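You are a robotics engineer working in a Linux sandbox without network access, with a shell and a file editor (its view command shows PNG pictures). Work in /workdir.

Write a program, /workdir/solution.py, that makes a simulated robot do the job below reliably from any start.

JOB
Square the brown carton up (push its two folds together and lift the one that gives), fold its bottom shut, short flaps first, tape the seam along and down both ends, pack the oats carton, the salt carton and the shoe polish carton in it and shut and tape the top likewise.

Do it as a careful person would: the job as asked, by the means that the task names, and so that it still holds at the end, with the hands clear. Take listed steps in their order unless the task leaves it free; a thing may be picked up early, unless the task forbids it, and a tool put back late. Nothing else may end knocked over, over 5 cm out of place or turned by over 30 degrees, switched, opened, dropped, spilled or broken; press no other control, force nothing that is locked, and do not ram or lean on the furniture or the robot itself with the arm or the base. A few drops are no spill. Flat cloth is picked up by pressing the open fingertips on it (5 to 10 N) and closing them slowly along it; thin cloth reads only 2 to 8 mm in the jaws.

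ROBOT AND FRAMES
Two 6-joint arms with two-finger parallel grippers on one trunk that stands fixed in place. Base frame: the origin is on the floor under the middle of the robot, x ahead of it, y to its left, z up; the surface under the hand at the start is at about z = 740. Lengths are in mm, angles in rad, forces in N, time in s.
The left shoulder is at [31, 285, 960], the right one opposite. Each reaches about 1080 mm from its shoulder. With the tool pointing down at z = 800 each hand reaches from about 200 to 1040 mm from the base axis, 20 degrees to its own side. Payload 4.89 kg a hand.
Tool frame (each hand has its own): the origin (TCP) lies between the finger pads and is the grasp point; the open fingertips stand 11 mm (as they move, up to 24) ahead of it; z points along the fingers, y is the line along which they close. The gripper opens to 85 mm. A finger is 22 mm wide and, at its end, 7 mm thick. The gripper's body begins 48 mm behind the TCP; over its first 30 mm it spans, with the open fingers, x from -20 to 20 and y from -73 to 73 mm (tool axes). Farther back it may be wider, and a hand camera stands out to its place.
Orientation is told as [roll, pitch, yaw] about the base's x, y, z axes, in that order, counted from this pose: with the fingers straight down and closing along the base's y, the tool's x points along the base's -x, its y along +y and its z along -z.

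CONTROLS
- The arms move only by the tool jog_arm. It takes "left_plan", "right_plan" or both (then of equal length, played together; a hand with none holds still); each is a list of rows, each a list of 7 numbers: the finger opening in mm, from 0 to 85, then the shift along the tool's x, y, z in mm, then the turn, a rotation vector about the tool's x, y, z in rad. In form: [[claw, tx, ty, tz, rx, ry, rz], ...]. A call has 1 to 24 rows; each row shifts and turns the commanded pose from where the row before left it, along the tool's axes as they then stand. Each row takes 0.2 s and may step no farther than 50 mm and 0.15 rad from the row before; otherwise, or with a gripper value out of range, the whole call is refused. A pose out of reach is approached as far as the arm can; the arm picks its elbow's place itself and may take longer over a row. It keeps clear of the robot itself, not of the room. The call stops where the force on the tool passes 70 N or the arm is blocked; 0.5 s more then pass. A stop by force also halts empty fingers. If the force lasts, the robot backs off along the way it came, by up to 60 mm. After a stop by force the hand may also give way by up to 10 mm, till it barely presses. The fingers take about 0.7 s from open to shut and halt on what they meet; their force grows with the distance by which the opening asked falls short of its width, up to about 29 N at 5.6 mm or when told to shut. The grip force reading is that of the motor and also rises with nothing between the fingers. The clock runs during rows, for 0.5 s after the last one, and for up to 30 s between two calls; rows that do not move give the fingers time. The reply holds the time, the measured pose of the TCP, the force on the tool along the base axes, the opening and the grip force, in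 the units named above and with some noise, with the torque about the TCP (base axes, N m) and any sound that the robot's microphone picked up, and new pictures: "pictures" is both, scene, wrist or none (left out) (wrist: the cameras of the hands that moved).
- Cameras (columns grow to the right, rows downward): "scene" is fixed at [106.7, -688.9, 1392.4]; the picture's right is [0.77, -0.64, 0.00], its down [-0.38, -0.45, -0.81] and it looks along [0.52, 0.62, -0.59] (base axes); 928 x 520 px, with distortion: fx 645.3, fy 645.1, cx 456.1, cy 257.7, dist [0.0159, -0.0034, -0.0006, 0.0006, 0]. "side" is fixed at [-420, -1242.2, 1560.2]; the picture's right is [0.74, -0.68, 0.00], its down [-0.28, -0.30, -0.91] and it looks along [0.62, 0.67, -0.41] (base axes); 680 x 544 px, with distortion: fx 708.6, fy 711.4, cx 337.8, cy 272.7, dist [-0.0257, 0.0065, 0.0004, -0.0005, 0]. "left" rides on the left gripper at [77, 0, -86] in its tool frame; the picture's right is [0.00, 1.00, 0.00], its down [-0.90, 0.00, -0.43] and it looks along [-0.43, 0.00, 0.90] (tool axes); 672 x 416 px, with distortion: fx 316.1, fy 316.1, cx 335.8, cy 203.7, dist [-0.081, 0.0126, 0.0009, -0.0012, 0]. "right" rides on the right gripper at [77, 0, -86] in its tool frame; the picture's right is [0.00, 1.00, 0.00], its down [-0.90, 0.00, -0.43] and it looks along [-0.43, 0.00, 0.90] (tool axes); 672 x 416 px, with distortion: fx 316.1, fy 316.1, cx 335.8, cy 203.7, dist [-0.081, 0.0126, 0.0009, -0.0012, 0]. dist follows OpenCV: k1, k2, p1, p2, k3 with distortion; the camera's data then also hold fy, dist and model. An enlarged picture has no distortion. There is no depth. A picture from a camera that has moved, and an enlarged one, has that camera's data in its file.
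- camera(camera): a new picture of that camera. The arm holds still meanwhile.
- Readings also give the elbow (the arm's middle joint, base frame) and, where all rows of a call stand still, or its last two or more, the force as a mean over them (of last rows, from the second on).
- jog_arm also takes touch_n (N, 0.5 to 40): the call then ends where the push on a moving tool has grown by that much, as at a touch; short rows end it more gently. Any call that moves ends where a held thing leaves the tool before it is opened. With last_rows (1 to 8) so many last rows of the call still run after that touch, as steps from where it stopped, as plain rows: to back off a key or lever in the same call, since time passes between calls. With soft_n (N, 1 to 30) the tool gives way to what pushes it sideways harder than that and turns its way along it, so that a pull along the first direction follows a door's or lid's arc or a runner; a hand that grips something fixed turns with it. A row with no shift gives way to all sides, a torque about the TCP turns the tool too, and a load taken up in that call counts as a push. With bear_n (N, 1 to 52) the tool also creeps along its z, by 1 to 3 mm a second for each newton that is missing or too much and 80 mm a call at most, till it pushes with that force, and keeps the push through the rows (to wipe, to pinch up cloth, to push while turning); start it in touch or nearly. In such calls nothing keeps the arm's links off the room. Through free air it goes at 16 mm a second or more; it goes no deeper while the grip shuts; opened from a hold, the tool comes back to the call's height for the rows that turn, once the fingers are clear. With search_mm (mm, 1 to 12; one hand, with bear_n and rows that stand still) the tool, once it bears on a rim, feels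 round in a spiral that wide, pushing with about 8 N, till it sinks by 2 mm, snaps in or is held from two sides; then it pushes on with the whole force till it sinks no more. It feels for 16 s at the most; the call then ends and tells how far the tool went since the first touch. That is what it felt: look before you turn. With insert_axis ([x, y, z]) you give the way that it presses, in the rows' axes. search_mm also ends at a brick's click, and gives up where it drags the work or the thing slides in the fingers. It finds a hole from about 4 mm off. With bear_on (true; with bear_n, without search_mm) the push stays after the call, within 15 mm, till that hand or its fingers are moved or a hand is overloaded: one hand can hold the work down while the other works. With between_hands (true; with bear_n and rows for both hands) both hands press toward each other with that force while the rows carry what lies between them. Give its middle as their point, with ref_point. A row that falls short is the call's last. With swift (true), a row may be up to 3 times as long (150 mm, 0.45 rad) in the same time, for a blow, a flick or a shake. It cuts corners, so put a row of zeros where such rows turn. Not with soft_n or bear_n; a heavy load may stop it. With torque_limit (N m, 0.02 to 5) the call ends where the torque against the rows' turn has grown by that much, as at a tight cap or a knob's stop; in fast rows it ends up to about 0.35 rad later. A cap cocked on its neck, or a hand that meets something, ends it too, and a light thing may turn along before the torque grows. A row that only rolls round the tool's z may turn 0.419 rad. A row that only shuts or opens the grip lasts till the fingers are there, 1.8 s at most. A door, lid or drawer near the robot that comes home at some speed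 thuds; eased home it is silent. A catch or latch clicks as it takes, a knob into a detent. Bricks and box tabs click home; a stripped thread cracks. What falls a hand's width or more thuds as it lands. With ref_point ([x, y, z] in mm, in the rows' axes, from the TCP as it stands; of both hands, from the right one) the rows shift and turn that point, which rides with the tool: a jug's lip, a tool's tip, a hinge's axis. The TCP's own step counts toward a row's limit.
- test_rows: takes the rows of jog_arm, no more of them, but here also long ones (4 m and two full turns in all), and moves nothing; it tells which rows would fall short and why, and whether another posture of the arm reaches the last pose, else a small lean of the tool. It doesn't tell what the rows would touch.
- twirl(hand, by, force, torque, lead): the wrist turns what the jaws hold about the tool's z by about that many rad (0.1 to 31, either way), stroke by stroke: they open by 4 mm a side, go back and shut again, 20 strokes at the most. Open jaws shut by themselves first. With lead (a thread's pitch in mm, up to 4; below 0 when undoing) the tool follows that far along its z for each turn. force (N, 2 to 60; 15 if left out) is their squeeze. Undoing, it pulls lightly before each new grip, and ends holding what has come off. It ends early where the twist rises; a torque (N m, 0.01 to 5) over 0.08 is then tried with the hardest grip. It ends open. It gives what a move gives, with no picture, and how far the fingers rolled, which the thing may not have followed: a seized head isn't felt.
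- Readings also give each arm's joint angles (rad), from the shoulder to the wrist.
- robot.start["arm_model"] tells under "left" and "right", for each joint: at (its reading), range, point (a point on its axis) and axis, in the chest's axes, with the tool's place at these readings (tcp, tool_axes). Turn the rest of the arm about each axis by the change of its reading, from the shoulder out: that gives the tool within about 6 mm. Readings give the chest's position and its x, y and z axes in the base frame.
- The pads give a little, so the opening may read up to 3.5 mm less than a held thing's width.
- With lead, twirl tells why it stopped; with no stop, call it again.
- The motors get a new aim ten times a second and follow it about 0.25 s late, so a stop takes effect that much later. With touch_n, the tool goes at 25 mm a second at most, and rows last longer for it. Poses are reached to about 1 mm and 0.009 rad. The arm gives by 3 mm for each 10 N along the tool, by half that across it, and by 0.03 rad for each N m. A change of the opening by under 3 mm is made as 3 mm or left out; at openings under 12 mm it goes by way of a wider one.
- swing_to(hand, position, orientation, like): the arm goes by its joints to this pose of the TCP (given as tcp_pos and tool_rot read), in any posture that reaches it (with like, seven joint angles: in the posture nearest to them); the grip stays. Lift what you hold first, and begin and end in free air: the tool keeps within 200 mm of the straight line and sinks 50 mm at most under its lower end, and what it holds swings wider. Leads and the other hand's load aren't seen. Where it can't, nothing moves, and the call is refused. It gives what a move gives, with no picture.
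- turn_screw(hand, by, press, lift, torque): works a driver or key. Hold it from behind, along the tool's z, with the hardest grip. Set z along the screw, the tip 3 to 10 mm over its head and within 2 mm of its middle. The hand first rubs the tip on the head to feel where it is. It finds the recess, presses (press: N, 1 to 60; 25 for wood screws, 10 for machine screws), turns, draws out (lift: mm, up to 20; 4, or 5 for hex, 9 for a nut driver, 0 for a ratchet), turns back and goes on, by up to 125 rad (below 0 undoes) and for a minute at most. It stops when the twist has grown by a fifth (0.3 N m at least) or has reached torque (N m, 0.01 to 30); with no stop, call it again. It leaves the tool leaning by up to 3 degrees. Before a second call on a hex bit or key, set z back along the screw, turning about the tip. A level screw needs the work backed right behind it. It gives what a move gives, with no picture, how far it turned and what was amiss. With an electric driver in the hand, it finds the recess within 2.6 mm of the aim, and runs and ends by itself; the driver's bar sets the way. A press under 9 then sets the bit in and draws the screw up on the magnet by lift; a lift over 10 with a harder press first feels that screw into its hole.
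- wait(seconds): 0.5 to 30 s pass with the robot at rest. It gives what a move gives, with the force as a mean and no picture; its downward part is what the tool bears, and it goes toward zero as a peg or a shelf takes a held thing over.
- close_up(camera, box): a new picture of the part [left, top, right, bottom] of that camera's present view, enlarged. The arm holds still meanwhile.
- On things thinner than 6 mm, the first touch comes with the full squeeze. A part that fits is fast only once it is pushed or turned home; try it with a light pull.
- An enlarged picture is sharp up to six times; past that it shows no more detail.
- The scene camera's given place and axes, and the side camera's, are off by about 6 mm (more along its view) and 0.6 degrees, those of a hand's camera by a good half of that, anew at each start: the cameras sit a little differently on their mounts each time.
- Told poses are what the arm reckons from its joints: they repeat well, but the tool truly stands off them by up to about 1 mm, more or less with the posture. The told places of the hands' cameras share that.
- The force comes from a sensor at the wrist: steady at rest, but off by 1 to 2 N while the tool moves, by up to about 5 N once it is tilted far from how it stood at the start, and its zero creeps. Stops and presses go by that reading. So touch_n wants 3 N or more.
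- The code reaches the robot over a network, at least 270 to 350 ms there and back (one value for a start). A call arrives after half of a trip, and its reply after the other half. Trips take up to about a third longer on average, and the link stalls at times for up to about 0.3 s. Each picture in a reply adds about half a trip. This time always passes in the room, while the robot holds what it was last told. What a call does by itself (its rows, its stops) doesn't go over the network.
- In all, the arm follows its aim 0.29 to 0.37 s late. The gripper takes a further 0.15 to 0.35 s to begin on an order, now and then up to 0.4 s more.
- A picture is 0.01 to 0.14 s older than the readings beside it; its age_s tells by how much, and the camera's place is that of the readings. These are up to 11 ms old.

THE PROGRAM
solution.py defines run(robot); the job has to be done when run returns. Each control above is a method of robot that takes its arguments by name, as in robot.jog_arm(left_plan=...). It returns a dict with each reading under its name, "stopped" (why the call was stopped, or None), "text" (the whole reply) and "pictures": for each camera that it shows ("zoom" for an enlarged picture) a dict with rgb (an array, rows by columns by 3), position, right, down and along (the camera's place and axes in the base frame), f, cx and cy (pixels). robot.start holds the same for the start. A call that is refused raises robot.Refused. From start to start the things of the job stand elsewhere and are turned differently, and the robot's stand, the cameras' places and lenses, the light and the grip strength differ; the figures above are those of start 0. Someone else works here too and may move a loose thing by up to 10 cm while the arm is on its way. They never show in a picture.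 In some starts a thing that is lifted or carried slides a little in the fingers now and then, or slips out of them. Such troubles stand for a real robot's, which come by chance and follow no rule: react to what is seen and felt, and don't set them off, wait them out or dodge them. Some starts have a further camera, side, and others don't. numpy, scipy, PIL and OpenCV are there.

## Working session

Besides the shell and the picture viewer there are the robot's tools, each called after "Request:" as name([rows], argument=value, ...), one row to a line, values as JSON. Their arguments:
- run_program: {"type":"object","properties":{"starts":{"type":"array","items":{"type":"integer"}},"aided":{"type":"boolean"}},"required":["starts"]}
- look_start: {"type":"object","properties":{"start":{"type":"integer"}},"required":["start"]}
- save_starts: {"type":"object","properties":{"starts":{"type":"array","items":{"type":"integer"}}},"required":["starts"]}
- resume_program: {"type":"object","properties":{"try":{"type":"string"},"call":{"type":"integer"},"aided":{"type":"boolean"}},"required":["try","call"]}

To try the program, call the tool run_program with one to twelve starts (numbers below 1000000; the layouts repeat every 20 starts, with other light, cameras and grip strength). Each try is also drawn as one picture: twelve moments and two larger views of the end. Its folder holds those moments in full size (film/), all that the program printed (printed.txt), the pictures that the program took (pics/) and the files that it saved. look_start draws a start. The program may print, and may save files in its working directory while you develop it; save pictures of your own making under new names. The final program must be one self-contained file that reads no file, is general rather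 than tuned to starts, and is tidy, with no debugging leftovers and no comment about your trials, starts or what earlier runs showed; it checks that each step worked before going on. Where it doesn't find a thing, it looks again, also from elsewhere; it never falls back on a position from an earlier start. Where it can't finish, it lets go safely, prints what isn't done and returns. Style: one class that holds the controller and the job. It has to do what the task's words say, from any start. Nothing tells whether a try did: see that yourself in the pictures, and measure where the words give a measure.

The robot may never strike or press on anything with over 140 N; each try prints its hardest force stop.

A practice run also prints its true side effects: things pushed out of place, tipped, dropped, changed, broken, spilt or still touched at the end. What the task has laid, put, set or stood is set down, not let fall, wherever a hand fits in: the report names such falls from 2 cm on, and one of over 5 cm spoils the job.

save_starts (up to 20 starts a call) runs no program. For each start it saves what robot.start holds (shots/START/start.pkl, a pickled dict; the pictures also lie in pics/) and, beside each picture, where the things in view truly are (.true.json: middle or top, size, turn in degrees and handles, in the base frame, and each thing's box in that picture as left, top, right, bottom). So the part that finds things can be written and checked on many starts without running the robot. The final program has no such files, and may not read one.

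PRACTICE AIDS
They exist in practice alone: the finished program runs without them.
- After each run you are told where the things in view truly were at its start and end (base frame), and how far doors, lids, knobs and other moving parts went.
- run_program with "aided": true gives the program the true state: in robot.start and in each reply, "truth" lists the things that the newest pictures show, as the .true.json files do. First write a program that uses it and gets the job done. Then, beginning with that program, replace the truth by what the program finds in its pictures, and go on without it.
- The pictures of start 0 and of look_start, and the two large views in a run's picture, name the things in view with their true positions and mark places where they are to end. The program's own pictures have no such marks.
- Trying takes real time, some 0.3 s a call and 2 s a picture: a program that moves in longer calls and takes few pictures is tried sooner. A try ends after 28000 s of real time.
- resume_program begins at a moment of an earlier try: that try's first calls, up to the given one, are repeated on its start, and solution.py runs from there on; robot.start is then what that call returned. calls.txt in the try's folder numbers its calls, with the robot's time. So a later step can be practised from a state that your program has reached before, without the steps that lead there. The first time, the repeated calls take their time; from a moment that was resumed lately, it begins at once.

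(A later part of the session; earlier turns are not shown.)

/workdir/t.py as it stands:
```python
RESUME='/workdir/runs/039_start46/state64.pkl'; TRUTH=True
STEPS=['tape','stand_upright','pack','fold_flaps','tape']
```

View /workdir/tmp/m.png

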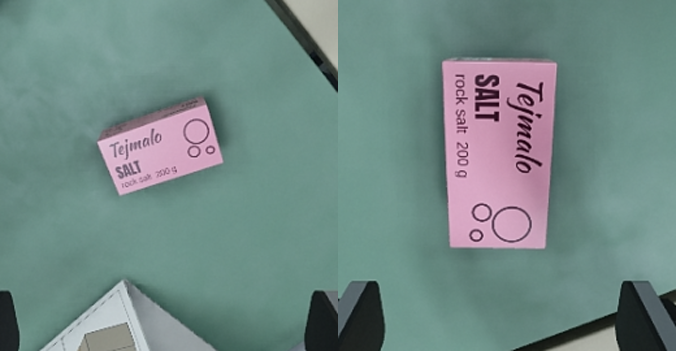

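```bash
cd /workdir && ls && wc -l src/*.py dev.py t.py
```

```text
cam.py
dev.py
e1.py
e2.py
e3.py
e4.py
e5.py
e6.py
e_sq.py
endpics.sh
kin.py
last.sh
lib.py
lint.py
mk.sh
mont.py
mv.sh
pics
runs
shots
solution.py
src
start0
t.py
tmp
  148 src/a_head.py
  144 src/b_move.py
  309 src/c_see.py
  168 src/d_square.py
   79 src/e_flaps.py
  152 src/f_tape.py
   64 src/g_pack.py
   63 dev.py
    2 t.py
 1129 total
```

```bash
cd /workdir && cat src/a_head.py src/b_move.py
```

```text
"""Square a flat carton up, tape its bottom, pack three goods in it and tape its top.

Lengths are in mm, forces in N and angles in degrees unless a name says otherwise.
A pose is (position, axes) or (position, axes, finger opening).
The carton's axes: u along its length towards the right hand, v across it, z up.
"""
import cv2
import numpy as np
from scipy.optimize import least_squares
from scipy.spatial.transform import Rotation

X, Y, Z = np.eye(3)
HANDS = ("left", "right")
DOWN = np.diag([-1.0, 1.0, -1.0])

# The carton: half sizes over the walls, and each flap's hinge (out from and over the middle).
HALF_LENGTH, HALF_WIDTH, HALF_HEIGHT = 123.7, 88.3, 50.5
LONG_WALL, SHORT_WALL, FLAP = 240.0, 170.0, 86.0
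SHORT_HINGE, LONG_HINGE = (122.0, 46.0), (86.5, 50.5)
SHUT, FLOOR = 52.5, 8.5
HALF_FLAT = (LONG_WALL + SHORT_WALL) / 2
SEAM_YAW = -45.0

# The tape gun in its own axes: x from the handle to the roller, z along the roll's axle.
GUN_LYING = 29.0
GUN_GRIP = np.array([38.0, 0.0, 2.0])
GUN_HELD = np.array([[1.0, 0.0, 1.0], [0.0, -2 ** 0.5, 0.0], [1.0, 0.0, -1.0]]) / 2 ** 0.5
GUN_ROLL = np.array([127.0, 27.0, 0.0])
GUN_ROLLER = np.array([231.0, -33.0, 0.0])

# What a pixel shows.
HIDDEN, OTHER, TABLE, CARD, RED, AMBER, PINK, WHITE, DARK = range(9)
GUN_KINDS = (RED, PINK), (TABLE, CARD, AMBER, DARK, WHITE)

# Each good's size and the pixel kinds of its faces.
GOODS = {
    "salt": ((95.0, 52.0, 36.0), (PINK,)),
    "oats": ((130.0, 55.0, 40.0), (WHITE,)),
    "shoe polish": ((75.0, 52.0, 30.0), (DARK, OTHER)),
}

# Top views of the table: corner, cells along x and y, and a cell's size.
MAP_CORNER, MAP_CELLS, CELL = np.array([250.0, -900.0]), (280, 470), 3.0


def unit(vector):
    return np.asarray(vector, float) / np.linalg.norm(vector)


def turn(axis, degrees):
    return Rotation.from_rotvec(unit(axis) * np.radians(degrees)).as_matrix()


def cos(degrees):
    return np.cos(np.radians(degrees))


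def sin(degrees):
    return np.sin(np.radians(degrees))


def heading(yaw):
    return np.array([cos(yaw), sin(yaw), 0.0])


def wrap(degrees, middle=0.0, period=360.0):
    return (degrees - middle + period / 2) % period - period / 2 + middle


def leaning(camera_side, lean=0.0):
    """Tool axes with the fingers down and the wrist leaning towards the camera's side."""
    x = cos(lean) * camera_side - sin(lean) * Z
    z = -sin(lean) * camera_side - cos(lean) * Z
    return np.column_stack([x, np.cross(z, x), z])


def tip_reach(gap):
    """How far the fingertips stand ahead of the TCP."""
    return np.sqrt(57.0 ** 2 - (gap / 2 - 5) ** 2) - 33.0


def tip_at(point, axes, gap, x=0.0, y=0.0, back=0.0):
    """The pose that brings a point of the fingers, given from their tips, to a place."""
    return point - axes @ np.array([x, y, tip_reach(gap) - back]), axes, gap


def shifted(pose, shift):
    return (pose[0] + shift, *pose[1:])


def looking(place, target):
    """The pose that puts a hand's camera at a place, with the target clear above the fingers."""
    away = place - target
    slant = np.degrees(np.arctan2(np.hypot(*away[:2]), away[2]))
    axes = leaning(unit(away * [1, 1, 0]), slant - 15.0)
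    return place - axes @ np.array([77.0, 0.0, -86.0]), axes, 85.0


def box_faces(low, high):
    """The six faces of a box between two corners."""
    corners = np.array([[x, y, z] for x in (low[0], high[0]) for y in (low[1], high[1])
                        for z in (low[2], high[2])], float)
    return corners[[[0, 1, 3, 2], [4, 5, 7, 6], [0, 1, 5, 4], [2, 3, 7, 6], [0, 2, 6, 4], [1, 3, 7, 5]]]


def flat_faces():
    """The upper layer of the flat carton, from its middle on the table."""
    faces = []
    for length, near, far in ((207.0, -50.5, 50.5), (203.0, -137.2, -50.5), (203.0, 50.5, 137.2)):
        faces.append([[-length, near, 2.0], [length, near, 9.0], [length, far, 9.0], [-length, far, 2.0]])
    return np.array(faces)


def carton_faces(upper, lower):
    """Walls and flaps of the squared carton about its middle; flap angles go +u, -u, +v, -v."""
    faces = []
    for out, angle in zip((X, -X, Y, -Y), upper):
        along = np.cross(Z, out)
        short = out[0] != 0
        depth, half = (HALF_LENGTH, HALF_WIDTH) if short else (HALF_WIDTH, HALF_LENGTH)
        height = (SHORT_HINGE if short else LONG_HINGE)[1]
        strips = [(out * depth - HALF_HEIGHT * Z, out * depth + HALF_HEIGHT * Z, half - 1.5)]
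        for up, fold in ((Z, angle), (-Z, lower)):
            hinge = out * (depth - 1.0) + height * up
            strips.append((hinge, hinge + FLAP * (cos(fold) * up - sin(fold) * out), half - 5.0))
        for start, end, width in strips:
            faces.append([start - width * along, start + width * along,
                          end + width * along, end - width * along])
    return np.array(faces)


def gun_faces():
    """The gun's red parts, handle and hub, in its own axes."""
    rim = [GUN_ROLL + 37.3 * heading(yaw) + 22.0 * Z for yaw in range(0, 400, 20)]
    hub = [[GUN_ROLL + 22.0 * Z, *rim[i:i + 3]] for i in range(0, 18, 2)]
    return np.concatenate([box_faces((-63, -10.5, -13), (67, 10.5, 13)), hub])


def placed(faces, x, y, z, yaw):
    return faces @ turn(Z, yaw).T + np.array([x, y, z])


def patch(half_x, half_y, middle=(0.0, 0.0)):
    """Points about 10 mm apart that cover a rectangle."""
    xs, ys = (np.linspace(-half, half, int(half / 5) + 2) for half in (half_x, half_y))
    return np.array([[middle[0] + x, middle[1] + y, 0.0] for x in xs for y in ys])


class Trouble(Exception):
    """A step did not go as it should."""


class CartonPacker:
    """Controller and job."""

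    def __init__(self, robot):
        self.robot = robot
        self.reading = robot.start
        self.aim = {hand: self.pose(hand) for hand in HANDS}
        self.gap = {hand: 85.0 for hand in HANDS}
        self.held = {hand: None for hand in HANDS}
        self.mount = {hand: np.zeros(6) for hand in HANDS}
        self.green = {}
        self.heard = ""
        self.table = 740.0
        chest = np.array(robot.start["chest position"], float)
        self.shoulder = {hand: chest + robot.start["arm_model"][hand]["point"][0] for hand in HANDS}

    # ------------------------------------------------------------------ moving

    def pose(self, hand):
        axes = Rotation.from_euler("xyz", self.reading[hand + "_tool_rot"]).as_matrix() @ DOWN
        return np.array(self.reading[hand + "_tcp_pos"], float), axes

    def force(self, hand):
        return np.array(self.reading[hand + "_ft_force"], float)

    def steady_force(self, hand):
        self.reading = self.robot.wait(seconds=0.5)
        return self.force(hand)

    def split(self, paths, step):
        """Cut the hands' way points into an equal number of short steps."""
        steps = {hand: [] for hand in paths}
        last = {hand: (*self.aim[hand], self.gap[hand]) for hand in paths}
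        for index in range(max(map(len, paths.values()))):
            legs, count = {}, 1
            for hand, path in paths.items():
                goal = (*path[min(index, len(path) - 1)], last[hand][2])[:3]
                shift = goal[0] - last[hand][0]
                spin = Rotation.from_matrix(last[hand][1].T @ goal[1]).as_rotvec()
                count = max(count, int(np.ceil(max(np.linalg.norm(shift) / step, np.linalg.norm(spin) / 0.14))))
                legs[hand] = goal, shift, spin
            for hand, (goal, shift, spin) in legs.items():
                position, axes, _ = last[hand]
                for part in np.arange(1, count + 1) / count:
                    steps[hand].append((position + part * shift,
                                        axes @ Rotation.from_rotvec(part * spin).as_matrix(), goal[2]))
                last[hand] = goal
        return steps

    def rows(self, hand, steps):
        rows = []
        for position, axes, gap in steps:
            before, was = self.aim[hand]
            spin = Rotation.from_matrix(was.T @ axes).as_rotvec()
            rows.append([float(value) for value in (gap, *(was.T @ (position - before)), *spin)])
            self.aim[hand], self.gap[hand] = (position, axes), float(gap)
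        return rows

    def move(self, left=None, right=None, step=40.0, touch=None, loaded=False):
        """Move through way points; True if a touch of that many newtons ended the move.

        A loaded move keeps the aim, and so the push; any other takes the reached pose as the aim.
        """
        paths = {hand: path if isinstance(path, list) else [path]
                 for hand, path in zip(HANDS, (left, right)) if path is not None}
        options = {} if touch is None else {"touch_n": touch}
        restarts = 0
        while all(paths.values()):
            steps = self.split(paths, step)
            plans = {hand + "_plan": self.rows(hand, path[:24]) for hand, path in steps.items()}
            self.reading = self.robot.jog_arm(**plans, **options)
            self.heard += str(self.reading.get("heard", ""))
            stop, done = self.reading["stopped"], 24
            if stop:
                count = len(next(iter(steps.values())))
                steps = {hand: steps.get(hand, count * [(*self.aim[hand], self.gap[hand])]) for hand in HANDS}
                self.aim = {hand: self.pose(hand) for hand in HANDS}
                if "left the tool" not in stop:
                    if touch is None:
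                        raise Trouble("an arm was stopped: " + stop)
                    return True
                restarts += 1
                if restarts > 3 or any(self.held[hand] and f"({hand} hand)" in stop for hand in HANDS):
                    raise Trouble("a held thing left the fingers")
                done = int(np.argmin(sum(
                    np.array([self.distance(pose, self.aim[hand]) for pose in path[:24]])
                    for hand, path in steps.items())))
            elif not loaded:
                missed = max(self.distance(self.pose(hand), self.aim[hand]) for hand in steps)
                self.aim.update({hand: self.pose(hand) for hand in steps})
                if missed > 25.0:
                    raise Trouble("a pose is out of reach")
            paths = {hand: path[done:] for hand, path in steps.items()}
        return False

    @staticmethod
    def distance(first, second):
        angle = Rotation.from_matrix(first[1].T @ second[1]).magnitude()
        return np.linalg.norm(first[0] - second[0]) + 150.0 * angle

    def stretch(self, hand, pose):
        """The distance from the shoulder to the forearm's end in a pose, and the way the arm points."""
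        wrist = pose[0] - 242.0 * pose[1][:, 2] - self.shoulder[hand]
        aside = np.arcsin(min(133.0 / np.hypot(*wrist[:2]), 1.0)) * (1 if hand == "left" else -1)
        way = heading(np.degrees(np.arctan2(wrist[1], wrist[0]) + aside))
        end = wrist - 100.0 * unit(np.cross(pose[1][:, 2], np.cross(Z, way)))
        return np.hypot(end @ way, end[2]), way

    def within_reach(self, hand, pose, most=800.0):
        """A pose in free air, moved level as far as it takes for the arm to reach it with ease."""
        for _ in range(3):
            stretch, way = self.stretch(hand, pose)
            pose = shifted(pose, (np.clip(stretch, 230.0, most) - stretch) * way)
        return pose

    def flight(self, hand, goal, height):
        """Way points up, across and down to a pose, turning the way that the wrist can go."""
        ends = []
        for position, axes in (self.aim[hand], goal[:2]):
            hinge = np.cross(-Z, axes[:, 2])
            lean = hinge * np.arccos(np.clip(-axes[2, 2], -1, 1)) / max(np.linalg.norm(hinge), 1e-9)
            side = -Rotation.from_rotvec(-lean).apply(axes[:, 0])
            yaw = wrap(np.degrees(np.arctan2(side[1], side[0])), -25.0)
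            ends.append(np.r_[position[:2], max(position[2], height), lean, yaw])
        path = [(ends[0][:3], self.aim[hand][1])]
        for state in np.linspace(*ends, 5)[1:]:
            axes = Rotation.from_rotvec(state[3:6]).as_matrix() @ turn(Z, state[6]) @ DOWN
            path.append((state[:3], axes, *goal[2:]))
        return [self.within_reach(hand, pose) for pose in path] + [goal]

    def travel(self, left=None, right=None, clear=330.0):
        """Take the hands to poses, crossing at least so high over the table."""
        self.move(**{hand: self.flight(hand, goal, self.table + clear)
                     for hand, goal in zip(HANDS, (left, right)) if goal is not None}, step=48.0)

    def grip(self, hand, gap):
        """Open or shut the fingers and return the opening that they reach."""
        self.move(**{hand: (*self.aim[hand], gap)}, loaded=True)
        return self.reading[hand + "_finger_gap"]
```

```bash
cd /workdir && cat src/c_see.py
```

```text
    # ------------------------------------------------------------------ seeing

    def view(self, hand):
        return self.read_picture(hand, self.robot.camera(camera=hand)["pictures"][hand])

    def read_picture(self, hand, picture):
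        """A hand camera's picture with its geometry and the kind of each pixel."""
        view = {
            "hand": hand,
            "place": np.array(picture["position"], float),
            "axes": np.array([picture[key] for key in ("right", "down", "along")], float),
            "focal": np.array([picture["f"], picture.get("fy", picture["f"])]),
            "centre": np.array([picture["cx"], picture["cy"]]),
            "lens": picture.get("dist", (0.0,) * 5),
        }
        colour = np.log(cv2.GaussianBlur(np.float32(picture["rgb"]), (0, 0), 0.7) + 4.0)
        light = colour[..., 1]
        tone = np.dstack([colour[..., 0] - light, colour[..., 2] - light, light])
        greenish = tone[(tone[..., 0] < -0.15) & (tone[..., 1] < 0.02) & (light > 3.8)]
        if len(greenish) > 0.04 * light.size or hand not in self.green:
            self.green[hand] = np.median(greenish, axis=0)
        red, blue, light = np.moveaxis(tone - self.green[hand], 2, 0)
        kinds = np.full(light.shape, OTHER, np.uint8)
        kinds[light > 0.15] = WHITE
        kinds[light < -0.55] = DARK
        green = np.uint8((red < 0.13) & (red + blue < 0.14) & (blue > -0.17) & (light > -0.9))
        kinds[cv2.morphologyEx(green, cv2.MORPH_OPEN, np.ones((5, 5), np.uint8)) > 0] = TABLE
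        kinds[(red > 0.24) & (blue < -0.08) & (light > -1.2)] = CARD
        kinds[(red > 0.36) & (blue > 0.12)] = PINK
        kinds[(red > 0.4) & (blue < -0.48)] = AMBER
        kinds[(red > 0.72) & (blue > -0.25) & (blue < 0.25 * red)] = RED
        position, axes = self.pose(hand)
        inner = self.reading[hand + "_finger_gap"] / 2
        tip = tip_reach(2 * inner)
        for side in (1, -1):
            finger = [[x * half, side * y, z] for x in (1, -1) for half, y, z in (
                (14, inner - 3, tip + 3), (14, inner + 11, tip + 3), (22, inner + 26, tip - 40),
                (22, inner - 12, tip - 45), (22, 78, -55), (22, 0, -62))]
            hull = cv2.convexHull(np.int32(self.project(view, position + finger @ axes.T)))
            cv2.fillConvexPoly(kinds, hull, HIDDEN)
        view["kinds"], view["warmth"] = kinds, red - blue
        return view

    def project(self, view, points):
        """Pixels of points in the base frame."""
        mount = self.mount[view["hand"]]
        axes = Rotation.from_rotvec(np.radians(mount[3:])).as_matrix() @ view["axes"]
        local = (points - view["place"]) @ axes.T + mount[:3]
        x, y = np.moveaxis(np.clip(local[..., :2] / np.maximum(local[..., 2:], 1.0), -4, 4), -1, 0)
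        k1, k2, p1, p2, _ = view["lens"]
        square = np.minimum(x * x + y * y, 2.5)
        gain = 1 + k1 * square + k2 * square ** 2
        bent = np.stack([x * gain + 2 * p1 * x * y + p2 * (square + 2 * x * x),
                         y * gain + 2 * p2 * x * y + p1 * (square + 2 * y * y)], axis=-1)
        return bent * view["focal"] + view["centre"]

    def sample(self, view, points, layer="kinds"):
        column, row = np.moveaxis(np.rint(self.project(view, points)).astype(int), -1, 0)
        rows, columns = view["kinds"].shape
        seen = (column >= 0) & (column < columns) & (row >= 0) & (row < rows)
        return np.where(seen, view[layer][np.clip(row, 0, rows - 1), np.clip(column, 0, columns - 1)], HIDDEN)

    def grid(self, height):
        cells = np.moveaxis(np.indices(MAP_CELLS), 0, -1) * CELL + MAP_CORNER
        return np.dstack([cells, np.full(MAP_CELLS, self.table + height)])

    def top_views(self, views, height):
        """What each view shows on the map's cells at a height over the table."""
        grid = self.grid(height)
        return np.array([self.sample(view, grid) for view in views])

    @staticmethod
    def share(tops, kinds):
        return np.isin(tops, kinds).sum(axis=0) / np.maximum((tops != HIDDEN).sum(axis=0), 1)

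    @staticmethod
    def edge_points(faces):
        parts = np.linspace(0.08, 0.92, 8)[:, None]
        return (faces[:, :, None] + parts * (np.roll(faces, -1, axis=1) - faces)[:, :, None]).reshape(-1, 3)

    def match_outline(self, view, faces, sides, reach):
        """Pair the points on a model's outline with the nearest edges across it in a view."""
        points = self.edge_points(faces)
        pixels = self.project(view, points)
        along = np.repeat(np.diff(pixels.reshape(-1, 8, 2)[:, ::7], axis=1)[:, 0], 8, axis=0)
        length = np.linalg.norm(along, axis=1)
        normals = along[:, ::-1] * [1, -1] / np.maximum(length, 1e-6)[:, None]
        shape = np.zeros(view["kinds"].shape, np.float32)
        for polygon in pixels.reshape(len(faces), -1, 2):
            corners = np.int32(np.round(cv2.convexHull(np.float32(polygon)) * 8))
            cv2.fillConvexPoly(shape, corners, 1.0, shift=3)

        def across(image, offsets):
            at = np.float32(pixels[:, None] + offsets[:, None] * normals[:, None])
            return cv2.remap(image, at[..., 0], at[..., 1], cv2.INTER_LINEAR)

        cover = across(shape, np.array([-2.5, 2.5]))
        normals *= np.sign(cover[:, 0] - cover[:, 1])[:, None]
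        outline = (abs(cover[:, 0] - cover[:, 1]) > 0.9) & (length > 4)
        outline &= across(np.float32(view["kinds"] != HIDDEN), np.array([-4.0, 4.0])).min(axis=1) > 0.9
        offsets = np.arange(-reach - 3, reach + 3.1, 0.5)
        profile = across(sides, offsets)
        steps = cv2.filter2D(profile, -1, np.float32([[1] * 6 + [0] + [-1] * 6]) / 12)[:, 6:-6]
        best = np.argmax(steps - 0.15 * abs(offsets[6:-6]) / reach, axis=1)
        found = np.flatnonzero(outline & (steps[np.arange(len(best)), best] > 0.62))
        edges = pixels[found] + offsets[6:-6][best[found], None] * normals[found]
        return found, normals[found], edges, int(outline.sum())

    def fit(self, views, model, guess, spread, inside, outside, reaches=(12, 8, 5, 3)):
        """Fit a model's outline to the views; gives its values and the share of it that was met."""
        sides = [np.float32(np.isin(view["kinds"], inside)) - np.isin(view["kinds"], outside) for view in views]
        values = guess = np.array(guess, float)

        def misses(values):
            points = self.edge_points(model(values))
            return [((self.project(view, points[found]) - edges) * normals).sum(axis=1)
                    for view, (found, normals, edges, _) in zip(views, matches)]

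        def cost(values):
            softened = np.concatenate(misses(values)) / scale
            return np.r_[np.sign(softened) * np.sqrt(np.log1p(softened ** 2)), 0.7 * (values - guess) / spread]

        for reach in reaches:
            faces, scale = model(values), max(1.0, reach / 4)
            matches = [self.match_outline(view, faces, image, reach) for view, image in zip(views, sides)]
            values = values + least_squares(lambda change: cost(values + change), np.zeros(len(guess)),
                                            x_scale=spread, max_nfev=12).x
        met = sum((abs(miss) < 2.0).sum() for miss in misses(values))
        return values, met / max(sum(match[3] for match in matches), 30)

    @staticmethod
    def best_matches(layers, yaws, count):
        """Places (x, y, yaw) where patterns of points lie best on maps; layers are (map, points, weight)."""
        scores = []
        for yaw in yaws:
            score = 0.0
            for image, points, weight in layers:
                cells = np.rint(points @ turn(Z, yaw).T / CELL).astype(int)
                half = abs(cells).max()
                kernel = np.zeros((2 * half + 1,) * 2, np.float32)
                np.add.at(kernel, (cells[:, 0] + half, cells[:, 1] + half), weight / len(points))
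                score = score + cv2.filter2D(np.float32(image), -1, kernel, borderType=cv2.BORDER_CONSTANT)
            scores.append(score)
        scores, places = np.array(scores), []
        for _ in range(count):
            index, row, column = np.unravel_index(np.argmax(scores), scores.shape)
            places.append(np.r_[MAP_CORNER + CELL * np.array([row, column]), yaws[index]])
            scores[:, max(row - 12, 0):row + 13, max(column - 12, 0):column + 13] = -np.inf
        return places

    @staticmethod
    def border(half_x, half_y):
        points = patch(half_x, half_y)
        return points[(abs(points[:, :2]) > [half_x - 1, half_y - 1]).any(axis=1)]

    def guess_flat(self, views):
        card = self.share(self.top_views(views, 7.0), (CARD,))
        layers = [(card, patch(200, 131), 1.0), (card, self.border(214, 145), -0.5)]
        return self.best_matches(layers, np.arange(-180.0, 0.0, 4.0), 1)[0]

    def find_flat(self, views, calibrate=False):
        """Middle and yaw of the flat carton; it can also serve to true up the cameras' mounts."""
        def model(values):
            if calibrate:
                self.mount = {"left": values[3:9], "right": values[9:]}
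            return placed(flat_faces(), values[0], values[1], self.table, values[2])

        spread = [15.0, 15.0, 5.0] + calibrate * 2 * [2.5, 2.5, 3.0, 0.3, 0.3, 0.3]
        guess = np.r_[self.guess_flat(views), self.mount["left"], self.mount["right"]][:len(spread)]
        values, met = self.fit(views, model, guess, spread, (CARD,), (TABLE, OTHER, WHITE, PINK))
        model(values)
        return values[:3] if met > 0.6 else None

    def find_good(self, views, name, near=None):
        """Middle and yaw of a good that lies on the table."""
        size, colours = GOODS[name]
        half = np.array(size) / 2
        tops = self.top_views(views, size[2])
        table = np.minimum(2 * self.share(tops, (TABLE,)), 1.0)
        colour = self.share(tops, colours)
        if near is not None:
            colour = colour - 3.0 * (np.linalg.norm(self.grid(0.0)[..., :2] - near[:2], axis=2) > 160)
        layers = [(colour, patch(*half[:2] - 3), 0.4), (table, patch(*half[:2] - 3), -1.0),
                  (table, self.border(*half[:2] + 9), 1.0)]
        faces = box_faces(-half, half)

        def model(values):
            return placed(faces, values[0], values[1], self.table + half[2], values[2])

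        best, best_score = None, 0.0
        for guess in self.best_matches(layers, np.arange(0.0, 180.0, 10.0), 3):
            values, met = self.fit(views, model, guess, [10.0, 10.0, 10.0],
                                   (OTHER, CARD, PINK, WHITE, DARK, AMBER, RED), (TABLE,), (8, 5, 3))
            top = placed(patch(*half[:2] - 4), values[0], values[1], self.table + size[2], values[2])
            seen = np.array([self.sample(view, top) for view in views]).ravel()
            coloured = self.share(seen, colours)
            if met > 0.55 and coloured > 0.25 and met + coloured > best_score:
                best, best_score = values, met + coloured
        return best

    def find_gun(self, views):
        """Handle's middle and yaw of the tape gun that lies on the table."""
        hub, handle = (self.top_views(views, GUN_LYING + height) for height in (22.0, 8.0))
        ring = np.array([GUN_ROLL + 45.0 * heading(yaw) for yaw in range(0, 360, 10)])
        sides = np.concatenate([patch(45, 1, (-10, side)) for side in (22, -22)])
        layers = [(self.share(handle, (RED, PINK)), patch(58, 7), 1.0), (self.share(handle, (TABLE,)), sides, 0.5),
                  (self.share(hub, (RED,)), patch(23, 23, GUN_ROLL), 1.0), (self.share(hub, (AMBER,)), ring, 1.0)]
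        guess = self.best_matches(layers, np.arange(-180.0, 180.0, 4.0), 1)[0]
        values, met = self.fit(
            views, lambda values: placed(gun_faces(), values[0], values[1], self.table + GUN_LYING, values[2]),
            guess, [10.0, 10.0, 5.0], *GUN_KINDS)
        return values if met > 0.5 else None

    def find_carton(self, views, guess, flaps, flap_spread):
        """The squared carton near a guess of it, with its shear and its upper flaps' angles."""
        def model(values):
            x, y, yaw, shear = values[:4]
            faces = carton_faces(values[4:], 90.0 if guess["stance"] == "upright" else 0.0)
            faces = faces @ np.array([[1, 0, 0], [cos(shear), sin(shear), 0], [0, 0, 1]])
            if guess["stance"] == "lying":
                return placed(faces @ turn(X, 90).T, x, y, self.table + HALF_WIDTH * sin(shear), yaw)
            return placed(faces, x, y, guess["middle"][2], yaw)

        spread = [20.0, 20.0, 6.0, 10.0 if guess["stance"] == "lying" else 2.0, *flap_spread]
        best, best_met = None, 0.0
        for offset in [np.zeros(3)] + [70.0 * heading(yaw) for yaw in range(0, 360, 60)]:
            start = [*(guess["middle"] + offset)[:2], guess["yaw"], guess["shear"], *flaps]
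            values, met = self.fit(views, model, start, spread, (CARD, AMBER),
                                   (TABLE, OTHER, WHITE, PINK, DARK), (30, 18, 10, 6, 3))
            if met > best_met:
                best, best_met = values, met
            if met > 0.75:
                break
        if best_met < 0.55:
            return None
        middle = np.r_[best[:2], guess["middle"][2]]
        return dict(guess, middle=middle, yaw=best[2], shear=best[3], flaps=best[4:])

    def look(self, **poses):
        self.travel(**{hand: self.within_reach(hand, pose) for hand, pose in poses.items()})
        return [self.view(hand) for hand in poses]

    def search(self, what, find, target, hands=HANDS, out=330.0, over=400.0):
        """Look at a place from one side after another until the thing is found."""
        views = []
        for bearing, farther in ((135.0, 1.0), (90.0, 1.0), (170.0, 1.25)):
            places = {"left": heading(bearing), "right": heading(-bearing)}
            views = views[-2:] + self.look(**{
                hand: looking(target + out * places[hand] + farther * over * Z, target) for hand in hands})
            found = find(views)
            if found is not None:
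                return found
        raise Trouble(f"the {what} was not found")

    def see_carton(self, flaps=(0.0,) * 4, flap_spread=(6.0,) * 4, hands=HANDS):
        self.carton = self.search("carton", lambda views: self.find_carton(views, self.carton, flaps, flap_spread),
                                  self.carton["middle"] + 10.0 * Z, hands)

    def survey(self):
        """Find the carton, the goods, the gun and the free part of the table."""
        def over(x, y, to_y):
            return looking(np.array([x, y, self.table + 540.0]), np.array([x, to_y, self.table]))

        views = self.look(left=over(620.0, 60.0, -130.0), right=over(620.0, -400.0, -250.0))
        x, y, _ = self.guess_flat(views)
        views += self.look(left=over(620.0, y + 520.0, y + 360.0), right=over(620.0, y - 560.0, y - 400.0))
        for bearing in (135.0, 165.0, 100.0):
            middle = np.array([x, y, self.table])
            views += self.look(**{hand: looking(middle + 330.0 * heading(side * bearing) + 460.0 * Z, middle)
                                  for hand, side in zip(HANDS, (1, -1))})
            self.flat = self.find_flat(views, calibrate=True)
            self.goods = {name: self.find_good(views, name) for name in GOODS}
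            self.gun = self.find_gun(views)
            if all(found is not None for found in (self.flat, self.gun, *self.goods.values())):
                return self.map_table(views)
        raise Trouble("the carton, the tape gun or one of the goods was not found")

    def cells(self, points):
        cells = np.rint((points[..., :2] - MAP_CORNER) / CELL).astype(int)
        return tuple(np.moveaxis(np.clip(cells, 0, np.array(MAP_CELLS) - 1), -1, 0))

    def footprint(self, points, place, margin):
        mask = np.zeros(MAP_CELLS, np.uint8)
        mask[self.cells(placed(points, place[0], place[1], 0.0, place[2]))] = 1
        return cv2.distanceTransform(1 - mask, cv2.DIST_L2, 5) * CELL <= margin

    def map_table(self, views):
        """Note the table's near edge, and for each cell the distance to any thing and to a tall one."""
        free = self.share(self.top_views(views, 0.0), (TABLE,)) > 0.3
        free |= self.footprint(patch(207, 137), self.flat, 9.0)
        free = cv2.morphologyEx(np.uint8(free), cv2.MORPH_OPEN, np.ones((3, 3), np.uint8)) > 0
        column = self.cells(self.flat)[1]
        first = int(np.median(np.argmax(free[:, max(column - 110, 0):column + 110], axis=0)))
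        self.near_edge = MAP_CORNER[0] + CELL * first
        free[:first + 4] = True
        gun = np.concatenate([patch(65, 12), patch(55, 55, GUN_ROLL), patch(30, 22, (215, -22))])
        things = [(gun, self.gun)] + [(patch(*np.array(GOODS[name][0][:2]) / 2 - 4), place)
                                      for name, place in self.goods.items()]
        low = np.any([self.footprint(points, place, 7.0) for points, place in things], axis=0)
        beside = np.any([self.footprint(points, place, 40.0) for points, place in things], axis=0)
        tall = cv2.morphologyEx(np.uint8(~free & ~beside), cv2.MORPH_OPEN, np.ones((7, 7), np.uint8)) > 0
        self.room, self.headroom = (cv2.distanceTransform(np.uint8(~taken), cv2.DIST_L2, 5) * CELL
                                    for taken in (low | tall, tall))

    def crowding(self, room, points, place, wanted):
        """By how much points about a place (x, y, yaw) lack the wanted room, summed over them."""
        spots = placed(points, place[0], place[1], 0.0, place[2])
        return np.maximum(wanted - room[self.cells(spots)], 0.0).sum()
```

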